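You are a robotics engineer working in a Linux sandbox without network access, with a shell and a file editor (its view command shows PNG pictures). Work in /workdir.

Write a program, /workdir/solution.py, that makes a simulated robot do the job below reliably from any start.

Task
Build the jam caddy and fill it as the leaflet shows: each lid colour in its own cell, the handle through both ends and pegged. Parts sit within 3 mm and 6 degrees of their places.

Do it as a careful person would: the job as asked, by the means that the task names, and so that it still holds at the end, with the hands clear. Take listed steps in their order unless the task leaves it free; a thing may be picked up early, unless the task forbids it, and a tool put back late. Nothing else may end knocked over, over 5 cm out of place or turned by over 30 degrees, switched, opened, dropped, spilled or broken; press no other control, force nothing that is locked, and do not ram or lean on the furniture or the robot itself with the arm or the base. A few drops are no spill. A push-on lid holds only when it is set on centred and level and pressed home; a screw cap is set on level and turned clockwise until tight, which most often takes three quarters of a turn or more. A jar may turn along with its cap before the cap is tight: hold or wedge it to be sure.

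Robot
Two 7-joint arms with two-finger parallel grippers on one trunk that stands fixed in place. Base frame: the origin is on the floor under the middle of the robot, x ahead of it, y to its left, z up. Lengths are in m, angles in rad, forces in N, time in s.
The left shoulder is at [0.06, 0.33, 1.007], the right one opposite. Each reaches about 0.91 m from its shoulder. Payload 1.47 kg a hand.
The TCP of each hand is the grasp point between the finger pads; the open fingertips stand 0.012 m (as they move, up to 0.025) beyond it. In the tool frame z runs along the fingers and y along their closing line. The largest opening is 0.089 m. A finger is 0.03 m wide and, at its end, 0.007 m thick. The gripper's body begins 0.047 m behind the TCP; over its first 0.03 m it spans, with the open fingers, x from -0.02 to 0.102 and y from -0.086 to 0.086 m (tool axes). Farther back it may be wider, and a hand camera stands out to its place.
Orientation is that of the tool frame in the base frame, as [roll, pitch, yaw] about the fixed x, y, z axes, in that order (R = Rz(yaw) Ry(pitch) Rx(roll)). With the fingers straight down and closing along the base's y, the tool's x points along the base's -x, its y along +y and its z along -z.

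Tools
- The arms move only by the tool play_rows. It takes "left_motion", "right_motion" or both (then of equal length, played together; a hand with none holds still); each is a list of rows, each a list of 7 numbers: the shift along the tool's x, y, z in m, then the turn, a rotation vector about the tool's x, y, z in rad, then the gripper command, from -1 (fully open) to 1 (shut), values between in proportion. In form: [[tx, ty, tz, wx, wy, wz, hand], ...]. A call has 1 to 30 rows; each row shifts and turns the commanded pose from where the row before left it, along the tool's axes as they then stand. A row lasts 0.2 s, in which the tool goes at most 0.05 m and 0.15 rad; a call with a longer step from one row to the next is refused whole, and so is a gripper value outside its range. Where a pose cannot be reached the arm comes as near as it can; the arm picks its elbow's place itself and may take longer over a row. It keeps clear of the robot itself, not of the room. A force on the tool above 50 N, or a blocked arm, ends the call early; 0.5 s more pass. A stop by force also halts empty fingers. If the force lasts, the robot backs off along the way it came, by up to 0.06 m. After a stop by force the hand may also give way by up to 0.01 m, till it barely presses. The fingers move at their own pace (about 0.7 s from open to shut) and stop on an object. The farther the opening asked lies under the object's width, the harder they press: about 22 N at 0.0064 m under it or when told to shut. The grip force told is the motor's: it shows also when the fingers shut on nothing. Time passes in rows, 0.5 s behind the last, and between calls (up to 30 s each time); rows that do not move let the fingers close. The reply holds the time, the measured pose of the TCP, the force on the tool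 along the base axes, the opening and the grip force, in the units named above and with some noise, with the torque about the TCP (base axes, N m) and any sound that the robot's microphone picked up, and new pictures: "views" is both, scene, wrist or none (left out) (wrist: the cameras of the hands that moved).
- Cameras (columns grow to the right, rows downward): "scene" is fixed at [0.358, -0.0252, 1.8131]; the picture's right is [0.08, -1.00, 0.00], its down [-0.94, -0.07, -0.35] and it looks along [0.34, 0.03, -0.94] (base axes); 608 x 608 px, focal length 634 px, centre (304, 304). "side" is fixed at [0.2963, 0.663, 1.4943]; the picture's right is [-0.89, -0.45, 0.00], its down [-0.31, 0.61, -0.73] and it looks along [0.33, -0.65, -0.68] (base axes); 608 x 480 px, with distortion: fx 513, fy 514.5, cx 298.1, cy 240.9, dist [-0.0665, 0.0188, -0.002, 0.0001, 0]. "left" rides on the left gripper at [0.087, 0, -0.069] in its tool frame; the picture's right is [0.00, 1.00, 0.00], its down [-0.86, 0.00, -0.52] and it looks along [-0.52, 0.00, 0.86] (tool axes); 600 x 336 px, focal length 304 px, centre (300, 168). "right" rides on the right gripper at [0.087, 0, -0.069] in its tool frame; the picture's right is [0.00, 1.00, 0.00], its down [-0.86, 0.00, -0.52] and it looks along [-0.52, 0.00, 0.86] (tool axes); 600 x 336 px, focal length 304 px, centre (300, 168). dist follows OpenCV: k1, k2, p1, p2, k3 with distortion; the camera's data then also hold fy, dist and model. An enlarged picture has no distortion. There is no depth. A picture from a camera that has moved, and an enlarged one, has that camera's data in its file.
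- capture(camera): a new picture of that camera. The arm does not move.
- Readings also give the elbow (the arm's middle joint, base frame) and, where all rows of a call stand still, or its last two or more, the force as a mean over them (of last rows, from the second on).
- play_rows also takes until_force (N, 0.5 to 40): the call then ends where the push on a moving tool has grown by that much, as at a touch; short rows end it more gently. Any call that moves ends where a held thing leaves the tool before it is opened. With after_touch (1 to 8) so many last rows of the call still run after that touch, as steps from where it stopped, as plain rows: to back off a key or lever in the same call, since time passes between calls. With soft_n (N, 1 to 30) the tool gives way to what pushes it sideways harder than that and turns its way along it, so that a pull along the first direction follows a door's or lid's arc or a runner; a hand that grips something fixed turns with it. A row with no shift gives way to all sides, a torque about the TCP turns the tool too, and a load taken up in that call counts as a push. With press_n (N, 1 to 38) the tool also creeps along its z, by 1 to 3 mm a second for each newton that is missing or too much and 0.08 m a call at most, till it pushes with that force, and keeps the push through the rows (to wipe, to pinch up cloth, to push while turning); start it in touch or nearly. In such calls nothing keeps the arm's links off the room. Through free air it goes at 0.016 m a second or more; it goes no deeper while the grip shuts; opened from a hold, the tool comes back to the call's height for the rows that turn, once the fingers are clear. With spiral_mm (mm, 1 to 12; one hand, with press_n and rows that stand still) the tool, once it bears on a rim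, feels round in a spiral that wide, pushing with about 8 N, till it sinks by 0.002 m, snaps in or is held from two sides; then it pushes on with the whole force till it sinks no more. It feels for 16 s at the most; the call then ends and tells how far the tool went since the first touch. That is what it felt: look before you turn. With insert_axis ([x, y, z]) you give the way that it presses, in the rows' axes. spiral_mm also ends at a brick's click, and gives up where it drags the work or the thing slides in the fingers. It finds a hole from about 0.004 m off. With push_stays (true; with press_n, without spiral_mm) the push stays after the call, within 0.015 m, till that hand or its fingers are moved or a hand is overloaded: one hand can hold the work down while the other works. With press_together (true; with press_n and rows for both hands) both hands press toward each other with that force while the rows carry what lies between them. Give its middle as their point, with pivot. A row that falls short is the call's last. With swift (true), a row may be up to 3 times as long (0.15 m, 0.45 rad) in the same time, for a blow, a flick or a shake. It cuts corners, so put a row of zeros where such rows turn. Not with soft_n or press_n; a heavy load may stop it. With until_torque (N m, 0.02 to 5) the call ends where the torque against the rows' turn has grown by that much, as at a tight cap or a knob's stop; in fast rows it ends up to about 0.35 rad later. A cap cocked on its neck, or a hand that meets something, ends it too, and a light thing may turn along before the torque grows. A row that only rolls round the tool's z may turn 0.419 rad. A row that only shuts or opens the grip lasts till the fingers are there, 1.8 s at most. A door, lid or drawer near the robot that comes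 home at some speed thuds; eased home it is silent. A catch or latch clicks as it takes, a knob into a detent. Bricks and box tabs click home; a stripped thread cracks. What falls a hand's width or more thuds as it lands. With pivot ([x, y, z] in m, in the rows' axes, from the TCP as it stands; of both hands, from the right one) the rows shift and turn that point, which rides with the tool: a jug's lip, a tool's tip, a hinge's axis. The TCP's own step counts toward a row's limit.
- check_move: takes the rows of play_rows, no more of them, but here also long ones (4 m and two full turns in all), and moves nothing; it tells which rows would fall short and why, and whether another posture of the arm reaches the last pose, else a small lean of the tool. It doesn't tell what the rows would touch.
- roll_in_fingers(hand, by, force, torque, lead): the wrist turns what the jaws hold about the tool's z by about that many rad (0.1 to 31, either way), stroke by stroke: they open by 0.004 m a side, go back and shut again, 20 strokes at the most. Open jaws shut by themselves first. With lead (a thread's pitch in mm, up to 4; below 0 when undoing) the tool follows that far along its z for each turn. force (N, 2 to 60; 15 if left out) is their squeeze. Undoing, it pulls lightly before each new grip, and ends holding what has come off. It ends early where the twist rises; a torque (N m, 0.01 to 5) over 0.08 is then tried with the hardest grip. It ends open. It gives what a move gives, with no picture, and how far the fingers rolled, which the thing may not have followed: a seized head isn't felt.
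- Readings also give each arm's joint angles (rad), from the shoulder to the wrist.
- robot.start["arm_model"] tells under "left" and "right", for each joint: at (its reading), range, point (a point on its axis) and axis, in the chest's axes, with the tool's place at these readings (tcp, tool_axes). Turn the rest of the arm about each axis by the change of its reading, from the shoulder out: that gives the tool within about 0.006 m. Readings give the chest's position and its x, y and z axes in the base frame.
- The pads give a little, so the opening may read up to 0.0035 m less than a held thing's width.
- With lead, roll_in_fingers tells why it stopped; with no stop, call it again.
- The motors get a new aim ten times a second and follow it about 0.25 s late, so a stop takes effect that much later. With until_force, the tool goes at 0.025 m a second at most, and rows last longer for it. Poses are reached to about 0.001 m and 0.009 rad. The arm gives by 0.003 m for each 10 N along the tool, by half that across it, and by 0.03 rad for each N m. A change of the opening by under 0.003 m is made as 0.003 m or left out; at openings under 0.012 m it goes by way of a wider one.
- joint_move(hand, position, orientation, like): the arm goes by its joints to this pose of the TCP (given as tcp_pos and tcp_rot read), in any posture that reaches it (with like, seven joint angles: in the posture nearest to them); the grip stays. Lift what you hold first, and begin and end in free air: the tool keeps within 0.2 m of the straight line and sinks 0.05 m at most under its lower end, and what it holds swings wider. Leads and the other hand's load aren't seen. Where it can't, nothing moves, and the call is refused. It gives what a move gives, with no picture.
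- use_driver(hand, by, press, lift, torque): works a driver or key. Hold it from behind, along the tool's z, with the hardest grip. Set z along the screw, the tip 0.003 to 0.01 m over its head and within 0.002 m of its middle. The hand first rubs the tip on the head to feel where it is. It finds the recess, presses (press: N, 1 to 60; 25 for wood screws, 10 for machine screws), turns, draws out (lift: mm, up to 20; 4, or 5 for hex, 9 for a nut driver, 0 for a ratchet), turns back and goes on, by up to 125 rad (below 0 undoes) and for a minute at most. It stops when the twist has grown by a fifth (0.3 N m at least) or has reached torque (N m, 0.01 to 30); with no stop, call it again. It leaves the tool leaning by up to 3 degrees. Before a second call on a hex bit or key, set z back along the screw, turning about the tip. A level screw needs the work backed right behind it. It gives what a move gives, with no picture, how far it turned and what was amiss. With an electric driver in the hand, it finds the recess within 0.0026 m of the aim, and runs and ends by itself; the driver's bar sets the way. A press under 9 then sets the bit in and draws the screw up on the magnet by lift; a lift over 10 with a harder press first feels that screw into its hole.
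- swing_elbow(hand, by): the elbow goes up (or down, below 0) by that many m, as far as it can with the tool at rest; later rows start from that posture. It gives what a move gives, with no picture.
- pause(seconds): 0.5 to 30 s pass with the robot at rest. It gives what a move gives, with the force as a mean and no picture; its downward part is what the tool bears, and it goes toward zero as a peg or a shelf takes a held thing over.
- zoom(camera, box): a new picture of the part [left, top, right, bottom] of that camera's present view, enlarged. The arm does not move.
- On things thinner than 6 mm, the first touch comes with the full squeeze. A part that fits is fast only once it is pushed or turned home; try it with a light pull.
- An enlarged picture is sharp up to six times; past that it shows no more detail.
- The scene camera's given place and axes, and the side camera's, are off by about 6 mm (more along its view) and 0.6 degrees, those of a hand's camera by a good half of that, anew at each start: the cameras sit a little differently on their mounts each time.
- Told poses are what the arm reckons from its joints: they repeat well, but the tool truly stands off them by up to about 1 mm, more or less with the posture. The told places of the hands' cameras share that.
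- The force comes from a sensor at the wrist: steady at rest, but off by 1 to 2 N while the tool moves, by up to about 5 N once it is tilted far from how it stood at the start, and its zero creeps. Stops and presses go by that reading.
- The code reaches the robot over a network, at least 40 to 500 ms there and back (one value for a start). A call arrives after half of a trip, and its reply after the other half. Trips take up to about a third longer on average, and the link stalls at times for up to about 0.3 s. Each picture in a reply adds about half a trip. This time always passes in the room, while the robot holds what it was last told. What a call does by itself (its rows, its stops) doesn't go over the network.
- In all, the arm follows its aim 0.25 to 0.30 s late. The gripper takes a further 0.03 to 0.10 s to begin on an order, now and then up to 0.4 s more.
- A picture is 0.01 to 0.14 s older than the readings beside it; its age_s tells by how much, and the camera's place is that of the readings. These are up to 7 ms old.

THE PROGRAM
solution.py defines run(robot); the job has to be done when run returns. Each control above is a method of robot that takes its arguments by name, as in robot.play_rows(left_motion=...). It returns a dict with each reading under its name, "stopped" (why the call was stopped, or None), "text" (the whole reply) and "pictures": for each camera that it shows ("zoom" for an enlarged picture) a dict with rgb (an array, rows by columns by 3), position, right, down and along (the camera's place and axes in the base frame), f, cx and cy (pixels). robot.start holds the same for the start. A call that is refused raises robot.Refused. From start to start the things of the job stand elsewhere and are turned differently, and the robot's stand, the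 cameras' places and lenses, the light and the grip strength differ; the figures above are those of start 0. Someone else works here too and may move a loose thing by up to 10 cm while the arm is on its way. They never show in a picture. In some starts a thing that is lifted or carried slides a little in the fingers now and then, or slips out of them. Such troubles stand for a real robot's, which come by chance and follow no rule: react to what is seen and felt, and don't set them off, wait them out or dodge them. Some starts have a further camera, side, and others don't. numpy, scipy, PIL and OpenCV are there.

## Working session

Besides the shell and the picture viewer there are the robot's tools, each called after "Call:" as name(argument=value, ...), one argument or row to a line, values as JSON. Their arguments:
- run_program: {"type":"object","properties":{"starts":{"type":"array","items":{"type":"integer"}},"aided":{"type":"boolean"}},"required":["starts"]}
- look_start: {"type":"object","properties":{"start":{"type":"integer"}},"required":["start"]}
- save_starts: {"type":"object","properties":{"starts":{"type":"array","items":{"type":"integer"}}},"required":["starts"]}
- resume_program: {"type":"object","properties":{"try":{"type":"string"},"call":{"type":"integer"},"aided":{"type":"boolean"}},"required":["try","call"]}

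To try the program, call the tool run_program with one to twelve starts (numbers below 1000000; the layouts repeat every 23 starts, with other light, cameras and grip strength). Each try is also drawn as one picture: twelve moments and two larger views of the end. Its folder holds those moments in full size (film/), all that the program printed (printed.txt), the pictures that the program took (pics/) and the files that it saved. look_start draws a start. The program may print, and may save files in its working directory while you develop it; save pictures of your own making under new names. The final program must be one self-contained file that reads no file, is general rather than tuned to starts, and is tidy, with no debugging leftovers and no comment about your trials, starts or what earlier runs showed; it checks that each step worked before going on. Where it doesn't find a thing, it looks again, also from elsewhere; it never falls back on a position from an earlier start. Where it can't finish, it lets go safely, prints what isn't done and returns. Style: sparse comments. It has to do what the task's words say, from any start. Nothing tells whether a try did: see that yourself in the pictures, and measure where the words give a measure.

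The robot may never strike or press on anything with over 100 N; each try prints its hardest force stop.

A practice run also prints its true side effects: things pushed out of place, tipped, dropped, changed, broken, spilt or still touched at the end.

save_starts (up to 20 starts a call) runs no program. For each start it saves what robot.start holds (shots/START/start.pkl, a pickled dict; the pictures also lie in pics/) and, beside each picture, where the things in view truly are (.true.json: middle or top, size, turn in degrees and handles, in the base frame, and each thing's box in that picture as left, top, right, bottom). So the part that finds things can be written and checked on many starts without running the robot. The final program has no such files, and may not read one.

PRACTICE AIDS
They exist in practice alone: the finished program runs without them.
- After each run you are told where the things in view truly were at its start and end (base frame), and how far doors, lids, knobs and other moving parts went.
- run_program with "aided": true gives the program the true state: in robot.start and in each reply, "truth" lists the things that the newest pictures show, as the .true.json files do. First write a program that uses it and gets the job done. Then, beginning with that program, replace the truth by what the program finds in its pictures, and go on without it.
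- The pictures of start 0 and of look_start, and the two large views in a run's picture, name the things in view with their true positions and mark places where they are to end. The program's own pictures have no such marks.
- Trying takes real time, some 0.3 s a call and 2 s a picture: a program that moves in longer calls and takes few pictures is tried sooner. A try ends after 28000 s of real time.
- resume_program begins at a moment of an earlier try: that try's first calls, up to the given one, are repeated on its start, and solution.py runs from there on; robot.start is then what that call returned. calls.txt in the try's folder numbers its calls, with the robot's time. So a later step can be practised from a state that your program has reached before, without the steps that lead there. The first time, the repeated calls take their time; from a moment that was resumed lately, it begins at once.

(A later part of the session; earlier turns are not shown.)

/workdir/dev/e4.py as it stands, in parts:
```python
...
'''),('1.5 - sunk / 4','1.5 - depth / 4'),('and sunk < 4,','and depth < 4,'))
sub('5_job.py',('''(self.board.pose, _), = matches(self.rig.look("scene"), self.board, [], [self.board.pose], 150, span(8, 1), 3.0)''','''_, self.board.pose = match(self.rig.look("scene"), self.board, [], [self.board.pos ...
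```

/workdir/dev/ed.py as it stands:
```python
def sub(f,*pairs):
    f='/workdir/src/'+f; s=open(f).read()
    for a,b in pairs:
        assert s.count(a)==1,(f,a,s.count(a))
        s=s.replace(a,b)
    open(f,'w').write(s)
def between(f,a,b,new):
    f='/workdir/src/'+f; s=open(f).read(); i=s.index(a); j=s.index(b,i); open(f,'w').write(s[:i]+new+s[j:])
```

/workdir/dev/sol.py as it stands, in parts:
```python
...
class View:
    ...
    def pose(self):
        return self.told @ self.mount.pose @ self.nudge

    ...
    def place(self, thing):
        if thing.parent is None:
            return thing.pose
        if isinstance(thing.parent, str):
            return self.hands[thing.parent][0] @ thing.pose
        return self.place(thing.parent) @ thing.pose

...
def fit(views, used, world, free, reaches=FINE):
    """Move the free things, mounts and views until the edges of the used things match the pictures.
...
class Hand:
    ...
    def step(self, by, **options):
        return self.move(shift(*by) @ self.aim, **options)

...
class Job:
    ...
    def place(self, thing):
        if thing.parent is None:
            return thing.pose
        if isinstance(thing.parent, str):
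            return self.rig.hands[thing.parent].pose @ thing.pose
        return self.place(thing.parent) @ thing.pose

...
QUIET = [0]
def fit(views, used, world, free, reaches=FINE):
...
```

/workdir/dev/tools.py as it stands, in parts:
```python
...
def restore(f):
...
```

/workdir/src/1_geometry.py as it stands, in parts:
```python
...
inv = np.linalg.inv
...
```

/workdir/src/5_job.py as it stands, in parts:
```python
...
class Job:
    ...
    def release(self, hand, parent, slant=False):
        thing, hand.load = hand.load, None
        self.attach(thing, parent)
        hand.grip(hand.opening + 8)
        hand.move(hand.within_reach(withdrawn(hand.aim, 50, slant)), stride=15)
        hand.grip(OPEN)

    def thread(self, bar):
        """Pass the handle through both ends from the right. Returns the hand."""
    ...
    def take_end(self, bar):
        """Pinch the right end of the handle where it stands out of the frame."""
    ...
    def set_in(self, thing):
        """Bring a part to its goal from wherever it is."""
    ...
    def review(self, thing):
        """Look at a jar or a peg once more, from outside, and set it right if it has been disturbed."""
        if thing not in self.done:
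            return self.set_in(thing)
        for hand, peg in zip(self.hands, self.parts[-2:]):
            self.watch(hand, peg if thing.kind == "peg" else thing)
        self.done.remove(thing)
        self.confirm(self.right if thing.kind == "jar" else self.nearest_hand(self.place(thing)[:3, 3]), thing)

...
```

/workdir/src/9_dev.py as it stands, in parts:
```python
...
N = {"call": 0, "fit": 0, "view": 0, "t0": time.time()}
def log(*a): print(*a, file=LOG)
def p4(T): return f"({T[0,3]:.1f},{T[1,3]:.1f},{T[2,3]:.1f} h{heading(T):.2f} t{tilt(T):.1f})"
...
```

```bash
cd /workdir && cat src/3_arm.py
```

```text
# ---------------------------------------------------------------- the robot

UPPER_ARM, FOREARM, WRIST_BACK, WRIST_SIDE = 297.7, 351.2, 247.0, 76.0


class Trouble(Exception):
    """A step that could not be finished."""


def tool(yaw, lean=0.0):
    """Fingers down. At yaw 90 the camera is on the right, at 180 on the far side; leaning raises it."""
    return turn(z=yaw) @ POINT_DOWN @ turn(y=lean)


def raised(T, height):
    return shift(z=height) @ T


def withdrawn(T, distance, slant=False):
    """The tool drawn back as straight up as its pads allow, or slantwise along its fingers."""
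    way = -T[:3, 2] if slant else UP - T[2, 1] * T[:3, 1]
    return shift(*(distance * way / norm(way))) @ T


def camera_at(eye, target, yaw):
    """The tool's pose that points its camera from the eye at the target."""
    along = unit(target - eye)
    right = turn(z=yaw)[:3, 1]
    right = unit(right - along * (right @ along))
    T = shift(*eye)
    T[:3, :3] = np.c_[right, np.cross(along, right), along]
    return T @ inv(HAND_CAMERA)


def steps_between(A, B, stride):
    """Poses from A to B; the hand turns by way of yaw 180, where the wrist has room."""
    a, b = heading(A) % 360, heading(B) % 360
    RA, RB = turn(z=-a) @ shift(*-A[:3, 3]) @ A, turn(z=-b) @ shift(*-B[:3, 3]) @ B
    angle = abs(b - a) + norm(untwist(inv(RA) @ RB)[3:])
    count = max(1, int(np.ceil(max(norm(B[:3, 3] - A[:3, 3]) / stride, angle / 7.5))))
    return [shift(*(A[:3, 3] + t * (B[:3, 3] - A[:3, 3]))) @ turn(z=a + t * (b - a)) @ blend(RA, RB, t)
            for t in np.arange(1, count + 1) / count]


class Hand:
    def __init__(self, rig, side, start):
        self.rig, self.side, self.sign = rig, side, 1 if side == "left" else -1
        self.shoulder = (np.array(start["chest position"]) + start["arm_model"][side]["point"][1]) * 1000
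        self.command, self.load, self.width = -1.0, None, 0.0
        self.read(start)
        self.aim = self.pose

    def read(self, reply):
        if f"{self.side}_tcp_pos" in reply:
            self.pose = shift(*np.array(reply[f"{self.side}_tcp_pos"]) * 1000)
            self.pose[:3, :3] = Rotation.from_euler("xyz", reply[f"{self.side}_tcp_rot"]).as_matrix()
            self.opening = reply[f"{self.side}_width"] * 1000
            self.force = np.array(reply.get(f"{self.side}_mean force", reply[f"{self.side}_ft_force"]))
            self.joints = np.array(reply[f"{self.side}_joint angles"])
            self.elbow = np.array(reply[f"{self.side}_elbow"]) * 1000

    def wrist(self, T):
        """From the shoulder to the end of the forearm."""
        back = apply(T, (0, 0, -WRIST_BACK)) - self.shoulder
        return back - WRIST_SIDE * unit(back - T[:3, 2] * (back @ T[:3, 2]))

    def spare_reach(self, T):
        return UPPER_ARM + FOREARM - norm(self.wrist(T))

    def wrist_bend(self, T):
        """The angle from the forearm to the tool, with the elbow on top. Near 0 the arm flails."""
        wrist = self.wrist(T)
        length = norm(wrist)
        corner = np.arccos(np.clip((length ** 2 + FOREARM ** 2 - UPPER_ARM ** 2) / (2 * length * FOREARM), -1, 1))
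        pitch = np.arcsin(wrist[2] / length) - corner - 0.22
        return np.degrees(np.arccos(np.r_[np.cos(pitch) * unit(wrist[:2]), np.sin(pitch)] @ T[:3, 2]))

    def bearing(self, T):
        x, y, _ = apply(T, (0, 0, -WRIST_BACK)) - self.shoulder
        return np.degrees(np.arctan2(y, x))

    def wrist_turn(self, T):
        return heading(T) % 360 - 180 - self.bearing(T)

    def within_reach(self, T):
        while self.spare_reach(T) < 15:
            T = shift(*(5 * unit(self.shoulder[:2] - T[:2, 3]))) @ T
        return T

    def play(self, steps, guard=None):
        """Play rows. Tells whether they ended at a touch."""
        rows = [[*map(float, s[:3] / 1000), *map(float, np.radians(s[3:])), self.command] for s in steps]
        options = {f"{self.side}_motion": rows} | ({"until_force": guard} if guard else {})
        stopped = self.rig.call("play_rows", **options)["stopped"] or ""
        if self.load and ("left the tool" in stopped or self.opening < self.width / 2):
            self.aim, thing, self.load = self.pose, self.load, None
            raise Trouble(f"the {thing.name} has slipped from the fingers")
        if "blocked" in stopped or (stopped and not guard and "left the tool" not in stopped):
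            self.aim = self.pose
            raise Trouble(f"the {self.side} arm has met something")
        return bool(stopped)

    def move(self, *poses, stride=40.0, guard=None, rest=0):
        """Go through the poses, stopping at a push of guard newtons. Tells whether the hand got there."""
        path = [self.aim]
        for T in poses:
            path += steps_between(path[-1], T, stride)
        steps = [untwist(inv(A) @ B) for A, B in zip(path, path[1:])] + rest * [np.zeros(6)]
        stopped = any(self.play(steps[i:i + 30], guard) for i in range(0, len(steps), 30))
        passed = [blend(A, B, t) for A, B in zip(path, path[1:]) for t in np.linspace(0, 1, 41)] if stopped else path[-1:]
        aim = min(passed, key=lambda T: norm(untwist(inv(T) @ self.pose)))
        miss = untwist(inv(aim) @ self.pose)
        on_track = norm(miss[:3]) < 3.5 and norm(miss[3:]) < 1.5
        self.aim = aim if on_track else self.pose
        return on_track and not stopped

    def step(self, by, **options):
        return self.move(shift(*by) @ self.aim, **options)

    def trim(self, T, point, way):
        """Bring a point of the tool as near to its place, across way, as the arm's steps of a millimetre allow."""
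        for _ in range(2):
            angles = untwist(T @ inv(self.pose))[3:]
            angles[np.abs(angles) < 0.33] = 0
            swing = turn(*angles)
            off = apply(T, point) - self.pose[:3, 3] - apply(swing, self.pose[:3, :3] @ point)
            off = np.where(np.abs(off) < 0.6 + np.abs(way), 0, np.round(off))
            if not (off.any() or angles.any()):
                break
            self.move(shift(*(self.aim[:3, 3] + off)) @ swing @ shift(*-self.aim[:3, 3]) @ self.aim, guard=5)

    def feel(self):
        self.play(np.zeros((3, 6)))
        return self.force

    def grip(self, opening):
        self.command = float(np.clip(1 - 2 * opening / OPEN, -1, 1))
        self.play(np.zeros((1, 6)))

    def pinch(self, width, loosely=False):
        """Shut the fingers. Tells whether something of that width is between them; if not, they open again."""
        before = self.opening
        self.grip(0)
        least, most = (2.5, width + 6) if loosely else (max(width - 3.5, width / 2), width + 2)
        if least < self.opening < most:
            return True
        self.grip(before)
        return False

    def hold(self, thing, pose):
        thing.parent, thing.pose, self.load, self.width = self.side, pose, thing, self.opening

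    def tuck(self):
        """Raise an elbow that has drifted outward."""
        outward = self.sign * unit(np.cross(UP, self.wrist(self.pose)))
        if (self.elbow - self.shoulder) @ outward > 50:
            self.rig.call("swing_elbow", hand=self.side, by=0.1)

    def repose(self, T):
        """Go to T by the joints, ending with the elbow on top."""
        turns = np.radians([-self.bearing(T), self.wrist_turn(T)]) * self.sign
        try:
            self.rig.call("joint_move", hand=self.side, position=(T[:3, 3] / 1000).tolist(),
                          orientation=Rotation.from_matrix(T[:3, :3]).as_euler("xyz").tolist(),
                          like=[float(turns[0]), 0.0, 0.0, 1.8, 0.0, 1.3, float(turns[1])])
        except Trouble:
            return False
        self.aim = self.pose
        return norm(self.pose[:3, 3] - T[:3, 3]) < 10


class Rig:
    def __init__(self, robot):
        self.robot = robot
        self.hands = {side: Hand(self, side, robot.start) for side in ("left", "right")}
        self.mounts = {camera: Mount() for camera in ("scene", "left", "right")}
        self.lenses = {camera: View(camera, robot.start["pictures"][camera], mount, {})
                       for camera, mount in self.mounts.items()}

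    def call(self, name, **arguments):
        try:
            reply = getattr(self.robot, name)(**arguments)
        except self.robot.Refused as refusal:
            raise Trouble(f"a call was refused ({refusal})") from refusal
        for hand in self.hands.values():
            hand.read(reply)
        return reply

    def look(self, camera, points=None, most=4.0):
        """A new picture, enlarged onto the points if any are given."""
        lens = self.lenses[camera]
        size = lens.size
        if points is not None:
            if camera in self.hands:
                lens.told = self.hands[camera].pose @ HAND_CAMERA
            uv = lens.project(points)[0].clip(0, lens.size)
            low, high = uv.min(0), uv.max(0)
            size = lens.size * np.clip(((high - low + 16) / lens.size).max(), 1 / most, 1)
        if size[0] < 0.9 * lens.size[0]:
            corner = ((low + high - size) / 2).clip(0, lens.size - size)
            reply = self.call("zoom", camera=camera, box=[int(round(v)) for v in (*corner, *(corner + size))])
            picture = reply["pictures"]["zoom"]
        else:
            picture = self.call("capture", camera=camera)["pictures"][camera]
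        view = View(camera, picture, lens.mount, {s: (h.pose, h.opening) for s, h in self.hands.items()}, lens)
        lens.cream = view.cream
        return view
```

```bash
cd /workdir/dev && cat > t89.py <<'E'
from tools import *
import glob,sol; sol.QUIET[0]=9
for run in sorted(sum((glob.glob(f'/workdir/runs/{r}_start*') for r in sys.argv[1:]),[])):
    fs=sorted(glob.glob(run+'/fit*.pkl'))
    if not fs: continue
    V,U,W,free,re=restore(fs[-1]); fit(V,U,W,free,re)
    fr=[t for t in W if t.kind=='frame'][0]
    print(run.split('/')[-1],*[f"{t.kind[0]}{(inv(fr.pose)@V[0].place(t))[:3,3].round(1)}" for t in W if t.kind in('handle','peg')])
E
python t89.py 030 036 031 2>&1 | tail -40
```

```text
030_start127 h[ -0.5   1.9 100.5] p[  -1.2 -100.5   94.2] p[ -0.6 103.7  94.2]
030_start128 h[ 0.4 -0.2 99.6] p[   0.7 -101.5   94. ] p[  0.2 101.6  93.9]
030_start129 h[ -0.8   1.5 100.5] p[  -0.9 -100.3   94.2] p[ -1.8 103.5  94.4]
030_start130 h[-0.2  0.3 99.9] p[  -0.6 -101.4   94. ] p[ -0.8 102.5  94.2]
030_start131 h[-0.1 -0.4 99.6] p[   0.1 -102.6   94. ] p[ -0.8 102.   94.1]
030_start132 h[-0.1 -1.2 99.9] p[  -0.7 -103.4   94.1] p[  0.2 100.4  94.1]
030_start138 h[ -0.4   0.5 100.3] p[  0.4 101.6  94. ] p[  -1.6 -101.2   94. ]
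030_start139 h[ 0.1  0.  99.7] p[  -1.3 -101.6   93.9] p[  0.3 101.9  94.1]
030_start140 h[-0.2 -0.9 99.9] p[  -1.  -102.1   94. ] p[ -0.6 101.5  94. ]
030_start141 h[-0.   0.9 99.8] p[  -0.6 -100.7   94. ] p[ -0.1 101.8  94.1]
030_start142 h[ 0.  -0.9 99.7] p[  -0.2 -102.7   94. ] p[ -0.3 100.9  94.1]
030_start143 h[-0.   0.7 99.9] p[   0.4 -100.9   93.8] p[ -0.1 102.9  94.2]
031_start144 h[ 144.  -292.     9.8] p[ 43.4 157.    0.8] p[-26.7 156.    0.8]
031_start145 h[ 144.5 -294.     9.6] p[ 63.  159.4   0.7] p[ -7.1 161.5   0.7]
031_start146 h[ 132.2 -299.9    9.2] p[ 57.2 154.5   0.2] p[-12.8 157.5   0.2]
031_start147 h[ 125.4 -300.1    9.2] p[ 49.3 154.5   0.1] p[-20.6 157.5   0.1]
031_start148 h[ 144.6 -285.6   10.1] p[ 35.6 162.6   1. ] p[-34.5 160.4   1. ]
031_start149 h[ 129.9 -302.9   10. ] p[ 52.3 150.6   0.3] p[-17.8 153.2   0.3]
031_start150 p[ 53.8 165.6   1. ] p[-16.2 167.2   1. ] h[ 144.7 -287.3   10.9]
031_start151 h[ 146.8 -282.7   10.1] p[ 40.2 165.9   0.8] p[-30.  164.2   0.8]
031_start152 h[ 160.1 -296.    10.5] p[ 39.8 149.    1.5] p[-30.1 145.    1.6]
031_start153 h[ 125.9 -290.2   11.1] p[ 36.8 161.6   2.2] p[-33.2 162.4   2.2]
036_start149 h[ -0.1  -2.3 100.3] p[   0.2 -104.8   93.9] p[ -0.2 101.1  95.3]
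036_start194 h[ -0.5  -0.8 100.2] p[  -1.  -101.9   94.2] p[ -1.8 101.5  94.9]
036_start200 h[  0.2  -0.4 100.2] p[  -0.3 -101.6   93.9] p[  0.1 101.5  94.4]
036_start243 h[ -0.2   0.9 100.4] p[ -0.3 102.7  95.2] p[  -0.2 -101.9   94. ]
036_start256 h[ -0.6  -1.9 100.4] p[  -1.2 -103.9   93.9] p[-1.  99.9 94.3]
036_start257 h[ -0.5   0.1 100.9] p[ -1.1 101.7  95.2] p[  -1.8 -101.6   94. ]
036_start258 h[ 0.2 -0.3 99.9] p[ -0.1 101.5  94.3] p[  -0.6 -102.    93.9]
036_start262 h[  0.2  -0.7 100.9] p[ 50.7 168.5   0.6] p[ -0.1 101.5  94. ]
036_start265 h[ 0.   0.8 99.8] p[ -1.  103.8  94. ] p[   1.4 -100.7   93.8]
036_start281 h[-0.   0.2 99.7] p[  -1.3 -101.6   94.3] p[  0.5 101.6  94.1]
036_start37 h[ -0.5   0.5 100. ] p[  -1.3 -101.9   93.9] p[ -0.8 102.4  94.3]
036_start39 h[ 134.  -299.4   11. ] p[ 35.3 150.8   2. ] p[-34.7 150.4   2. ]
```

```bash
cd /workdir && cat src/9_dev.py | sed -n 150,266p; cat dev/resume.json
```

```text
    if os.path.exists("/workdir/dev/prepare_only"):
        try: self.insist(self.prepare)
        except Exception as e: print("FAILED", e); log(traceback.format_exc()[-900:])
        return
    return _run(self)
Job.run = run2
_find = Job.find_parts
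def find2(self):
    r = _find(self)
    T = N.get("truth0") or []; T = T.get("things", T) if isinstance(T, dict) else T
    log("PARTS board", p4(self.board.pose), "frame", p4(self.frame.pose), [(t["name"], t.get("centre")) for t in T if "caddy" in t["name"] or "frame" in t["name"]][:1], " ".join(f"{t.name[:3]}({t.pose[0,3]-self.board.pose[0,3]:.0f},{t.pose[1,3]-self.board.pose[1,3]:.0f})" for t in r))
    return r
Job.find_parts = find2
_review = Job.review
def review2(self, peg):
    _review(self, peg)
    if peg is self.parts[-1] and PLAN.get("again", 0) > 0:
        PLAN["again"] -= 1
        for p in self.parts[-2:]:
            T = N.get("truth") or []; T = T.get("things", T) if isinstance(T, dict) else T
            log("AGAIN", [(t["name"], t.get("centre")) for t in T if t["name"][:3] in ("peg", "han", "cad")])
            self.done.remove(p); self.attach(p, None)
            def again(p):
                if p in self.world and p.parent is None and self.misfit(p)[0] < IN_PLACE: 
                    hand = self.take(p); self.park(hand)
                self.set_in(p)
            self.insist(again, p)
        for p in self.parts[-2:]: self.insist(self.review, p)
Job.review = review2

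# ---- the frame is moved without the job knowing
_insist3 = Job.insist
def insist3(self, step, *a):
    if a and str(self.parts.index(a[0])) in PLAN.get("shove", {}):
        dx, dy, da = PLAN["shove"].pop(str(self.parts.index(a[0])))
        frame, hand = self.frame, self.left
        believed = frame.pose
        self.park(self.right)
        H = shift(0, 89.3, PEAK) @ tool(180, 30)
        if self.approach(hand, frame, 7.9, frame.pose @ H, play=37):
            end = shift(dx, dy) @ frame.pose @ turn(z=da)
            hand.move(end @ inv(frame.pose) @ hand.aim, stride=8)
            hand.grip(30); hand.move(raised(hand.aim, 70)); hand.grip(OPEN); self.park(hand)
            log("SHOVED to", p4(end))
        frame.pose = believed
    return _insist3(self, step, *a)
Job.insist = insist3

# ---- resume from a saved world (dev/resume.json: {start: [run dir, pickle]})
import types
def LENS(c): return types.SimpleNamespace(usual=c, cream=c)
def _views(d, rig):
    out = []
    for s in d["views"]:
        T = s["told"]; m = rig.mounts[s["camera"]]
        p = dict(rgb=cv2.imdecode(s["rgb"], 1), position=T[:3, 3] / 1000, right=T[:3, 0], down=T[:3, 1], along=T[:3, 2], f=s["f"], cx=s["centre"][0] + .5, cy=s["centre"][1] + .5)
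        out.append(View(s["camera"], p, m, s["hands"], LENS(s["cream"])))
    return out
def revive(self, run, name):
    d = pickle.load(open(f"{run}/{name}.pkl", "rb"))
    self.earlier = _views(pickle.load(open(f"{run}/search_handle.pkl", "rb")), self.rig)
    last = [f for f in sorted(glob.glob(f"{run}/fit*.pkl"))][5]
    for s in pickle.load(open(last, "rb"))["views"]: self.rig.mounts[s["camera"]].pose = s["mount"]
    W = [Thing(k, p, c, HOLDERS[h[0]] if h else None, par) for k, p, c, par, h in d["world"]]
    for t in W:
        if isinstance(t.parent, int): t.parent = W[t.parent]
    lost = W[d["used"][0]]
    self.board, self.frame = W[0], [t for t in W if t.kind == "frame"][0]
    self.world = [t for t in W if t is not lost]; parts = []
    def add(name, base, goal):
        c = [t for t in W if t.name == name and t not in parts]
        t = min(c, key=lambda t: (norm((t.pose - goal)[:3, 3]) if t.parent and norm((t.pose - goal)[:3, 3]) < 10 else 5000 if t.parent else 20 if t is lost else t.pose[0, 3]))
        t.base, t.goal, t.home = base, goal, self.frame.pose[:3, 3] + (0, -300 if t.kind in ("jar", "handle") else 300, 0)
        parts.append(t)
        if t.parent: self.done.append(t)
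        return t
    for side in BOTH: add("slat", self.frame, shift(side * SLAT_X, 0, FLOOR))
    spine = add("long divider", self.frame, shift(z=FLOOR))
    for side in BOTH: add("short divider", spine, shift(y=-side * NOTCH_Y) @ turn(z=90))
    for (row, column), colour in zip(itertools.product(range(2), range(3)), "purple orange red yellow blue green".split()):
        add(f"{colour} jar", self.frame, shift((2 * row - 1) * CELL_X, (column - 1) * CELL_Y, FLOOR))
    bar = add("handle", self.frame, shift(z=HOLE_Z - 8))
    for side in BOTH: add("peg", bar, shift(0, side * PEG_Y, 16 - PEG_SHAFT))
    self.parts = parts; PLAN["skip"] = [i for i, t in enumerate(parts) if t in self.done] + PLAN.get("skip", [])
    log("REVIVED", lost.name, PLAN)
    for h in self.hands: h.command = float(np.clip(1 - 2 * h.opening / OPEN, -1, 1))
    self.clear_hands(); self.check_frame()
_init2 = Job.__init__
def init2(self, robot):
    if "arm_model" in robot.start and "scene" in robot.start.get("pictures", {}) and robot.start.get("clock", 0) < 5: return _init2(self, robot)
    R = json.load(open("/workdir/dev/resume.json")); n = min(R, key=lambda k: abs(R[k][2] - robot.start["clock"]))
    run, name, _, skip = R[n]; start = pickle.load(open(f"/workdir/shots/{run.split('start')[-1]}/start.pkl", "rb"))
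    class Robot:
        def __getattr__(s, k): return start | {k: v for k, v in robot.start.items() if k != "pictures"} if k == "start" else getattr(robot, k)
    _init2(self, Robot()); PLAN.clear(); PLAN["skip"] = skip
    self.prepare = lambda: revive(self, run, name)
Job.__init__ = init2

# ---- options {"jars": 1}: odd starts drop a late jar over the caddy, even ones leave the jars off centre
_seat, _centre, _set_in4 = Job.seat, Job.centre_jar, Job.set_in
def seat4(self, hand, thing, goal):
    key = int(abs(self.rig.robot.start["left_tcp_pos"][1]) * 1e4); i = self.parts.index(thing)
    if PLAN.get("jars") and key % 2 and i in (7 + key // 2 % 4, 10) and not PLAN.get(f"dropped{i}"):
        PLAN[f"dropped{i}"] = 1; look = self.inspect
        def once(*a):
            look(*a); PLAN.setdefault("drop", {})[str(i)] = 0; del self.inspect
        self.inspect = once
    _seat(self, hand, thing, goal)
    if PLAN.get("jars") and not key % 2 and thing.kind == "jar":
        a = (key + 2 * i) % 4; hand.step((2 * (1 - 2 * (a % 2)), 2 * (1 - 2 * (a // 2)), 1), stride=2, guard=3); N["lazy"] = True
def centre4(self, hand, jar):
    log("CENTRE", jar.name, (jar.pose - jar.goal)[:3, 3], "lazy" * N.get("lazy", False))
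    if not N.get("lazy"): _centre(self, hand, jar)
def set_in4(self, thing):
    try: return _set_in4(self, thing)
    finally: N["lazy"] = False
Job.seat, Job.centre_jar, Job.set_in = seat4, centre4, set_in4
{"125": ["/workdir/runs/026_start125", "carve125", 633.9, [8, 9, 10, 12, 13]],
 "122": ["/workdir/runs/026_start122", "carve197", 867.9, [13]],
 "120": ["/workdir/runs/026_start120", "carve203", 889.8, [13]]}
```

```bash
cd /workdir && python - <<'E'
import sys; sys.path.insert(0,'dev')
from ed import *
sub('5_job.py',('''            return self.set_in(thing)
        for hand, peg in zip''','''            return self.set_in(thing)
        if thing.kind == "peg" and abs(thing.base.pose[1, 3]) > 1.3:
            self.thread(thing.base)
        for hand, peg in zip'''))
open('src/9_dev.py','a').write('''
# ---- dev/askew: the handle is pushed off centre before the pegs are reviewed
_review5 = Job.review
def review5(self, thing):
    if thing.kind == "peg" and os.path.exists("/workdir/dev/askew") and not N.get("askew"):
        N["askew"] = 1; key = int(abs(self.rig.robot.start["left_tcp_pos"][1]) * 1e4); bar = thing.base
        self.take_end(bar); self.right.step((0, round((2 if key % 2 else -2) - bar.pose[1, 3]), 0), stride=2, guard=3); self.release(self.right, self.frame)
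        log("ASKEW", p4(bar.pose))
    _review5(self, thing)
Job.review = review5
''')
E
touch dev/askew; ./build.sh dev; sed -n 1,149p src/9_dev.py | cut -c1-220 | grep -n "def \|^Job\|^Hand\|^Rig" | head -60; ls dev/*.json
```

```text
9:def log(*a): print(*a, file=LOG)
10:def p4(T): return f"({T[0,3]:.1f},{T[1,3]:.1f},{T[2,3]:.1f} h{heading(T):.2f} t{tilt(T):.1f})"
12:def call(self, name, **k):
21:Rig.call = call
23:def look(self, *a, **k):
25:Rig.look = look
26:def strip(v):
28:def dump(name, views, world, **more):
34:def fit(views, used, world, free, reaches=FINE):
44:def settle(views, thing, world, starts, spread):
52:def sight(view, thing, world, reach=0):
57:def search(views, thing, world):
61:def register(views, frame, world):
69:def recognise(views, thing, world, pixels):
78:def traced(name):
80:    def g(self, *a, **k):
92:def tinit(self, *a): log("TROUBLE", *a); Exception.__init__(self, *a)
95:def insist(self, step, *a):
99:Job.insist = insist
106:def init(self, robot):
114:Job.__init__ = init
116:def play(self, steps, guard=None):
129:Hand.play = play
131:def call2(self, name, **k):
135:Rig.call = call2
137:def insist2(self, step, *a):
147:Job.insist = insist2
149:def run2(self):
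dev/drops.023.json
dev/drops.old.json
dev/resume.json
```

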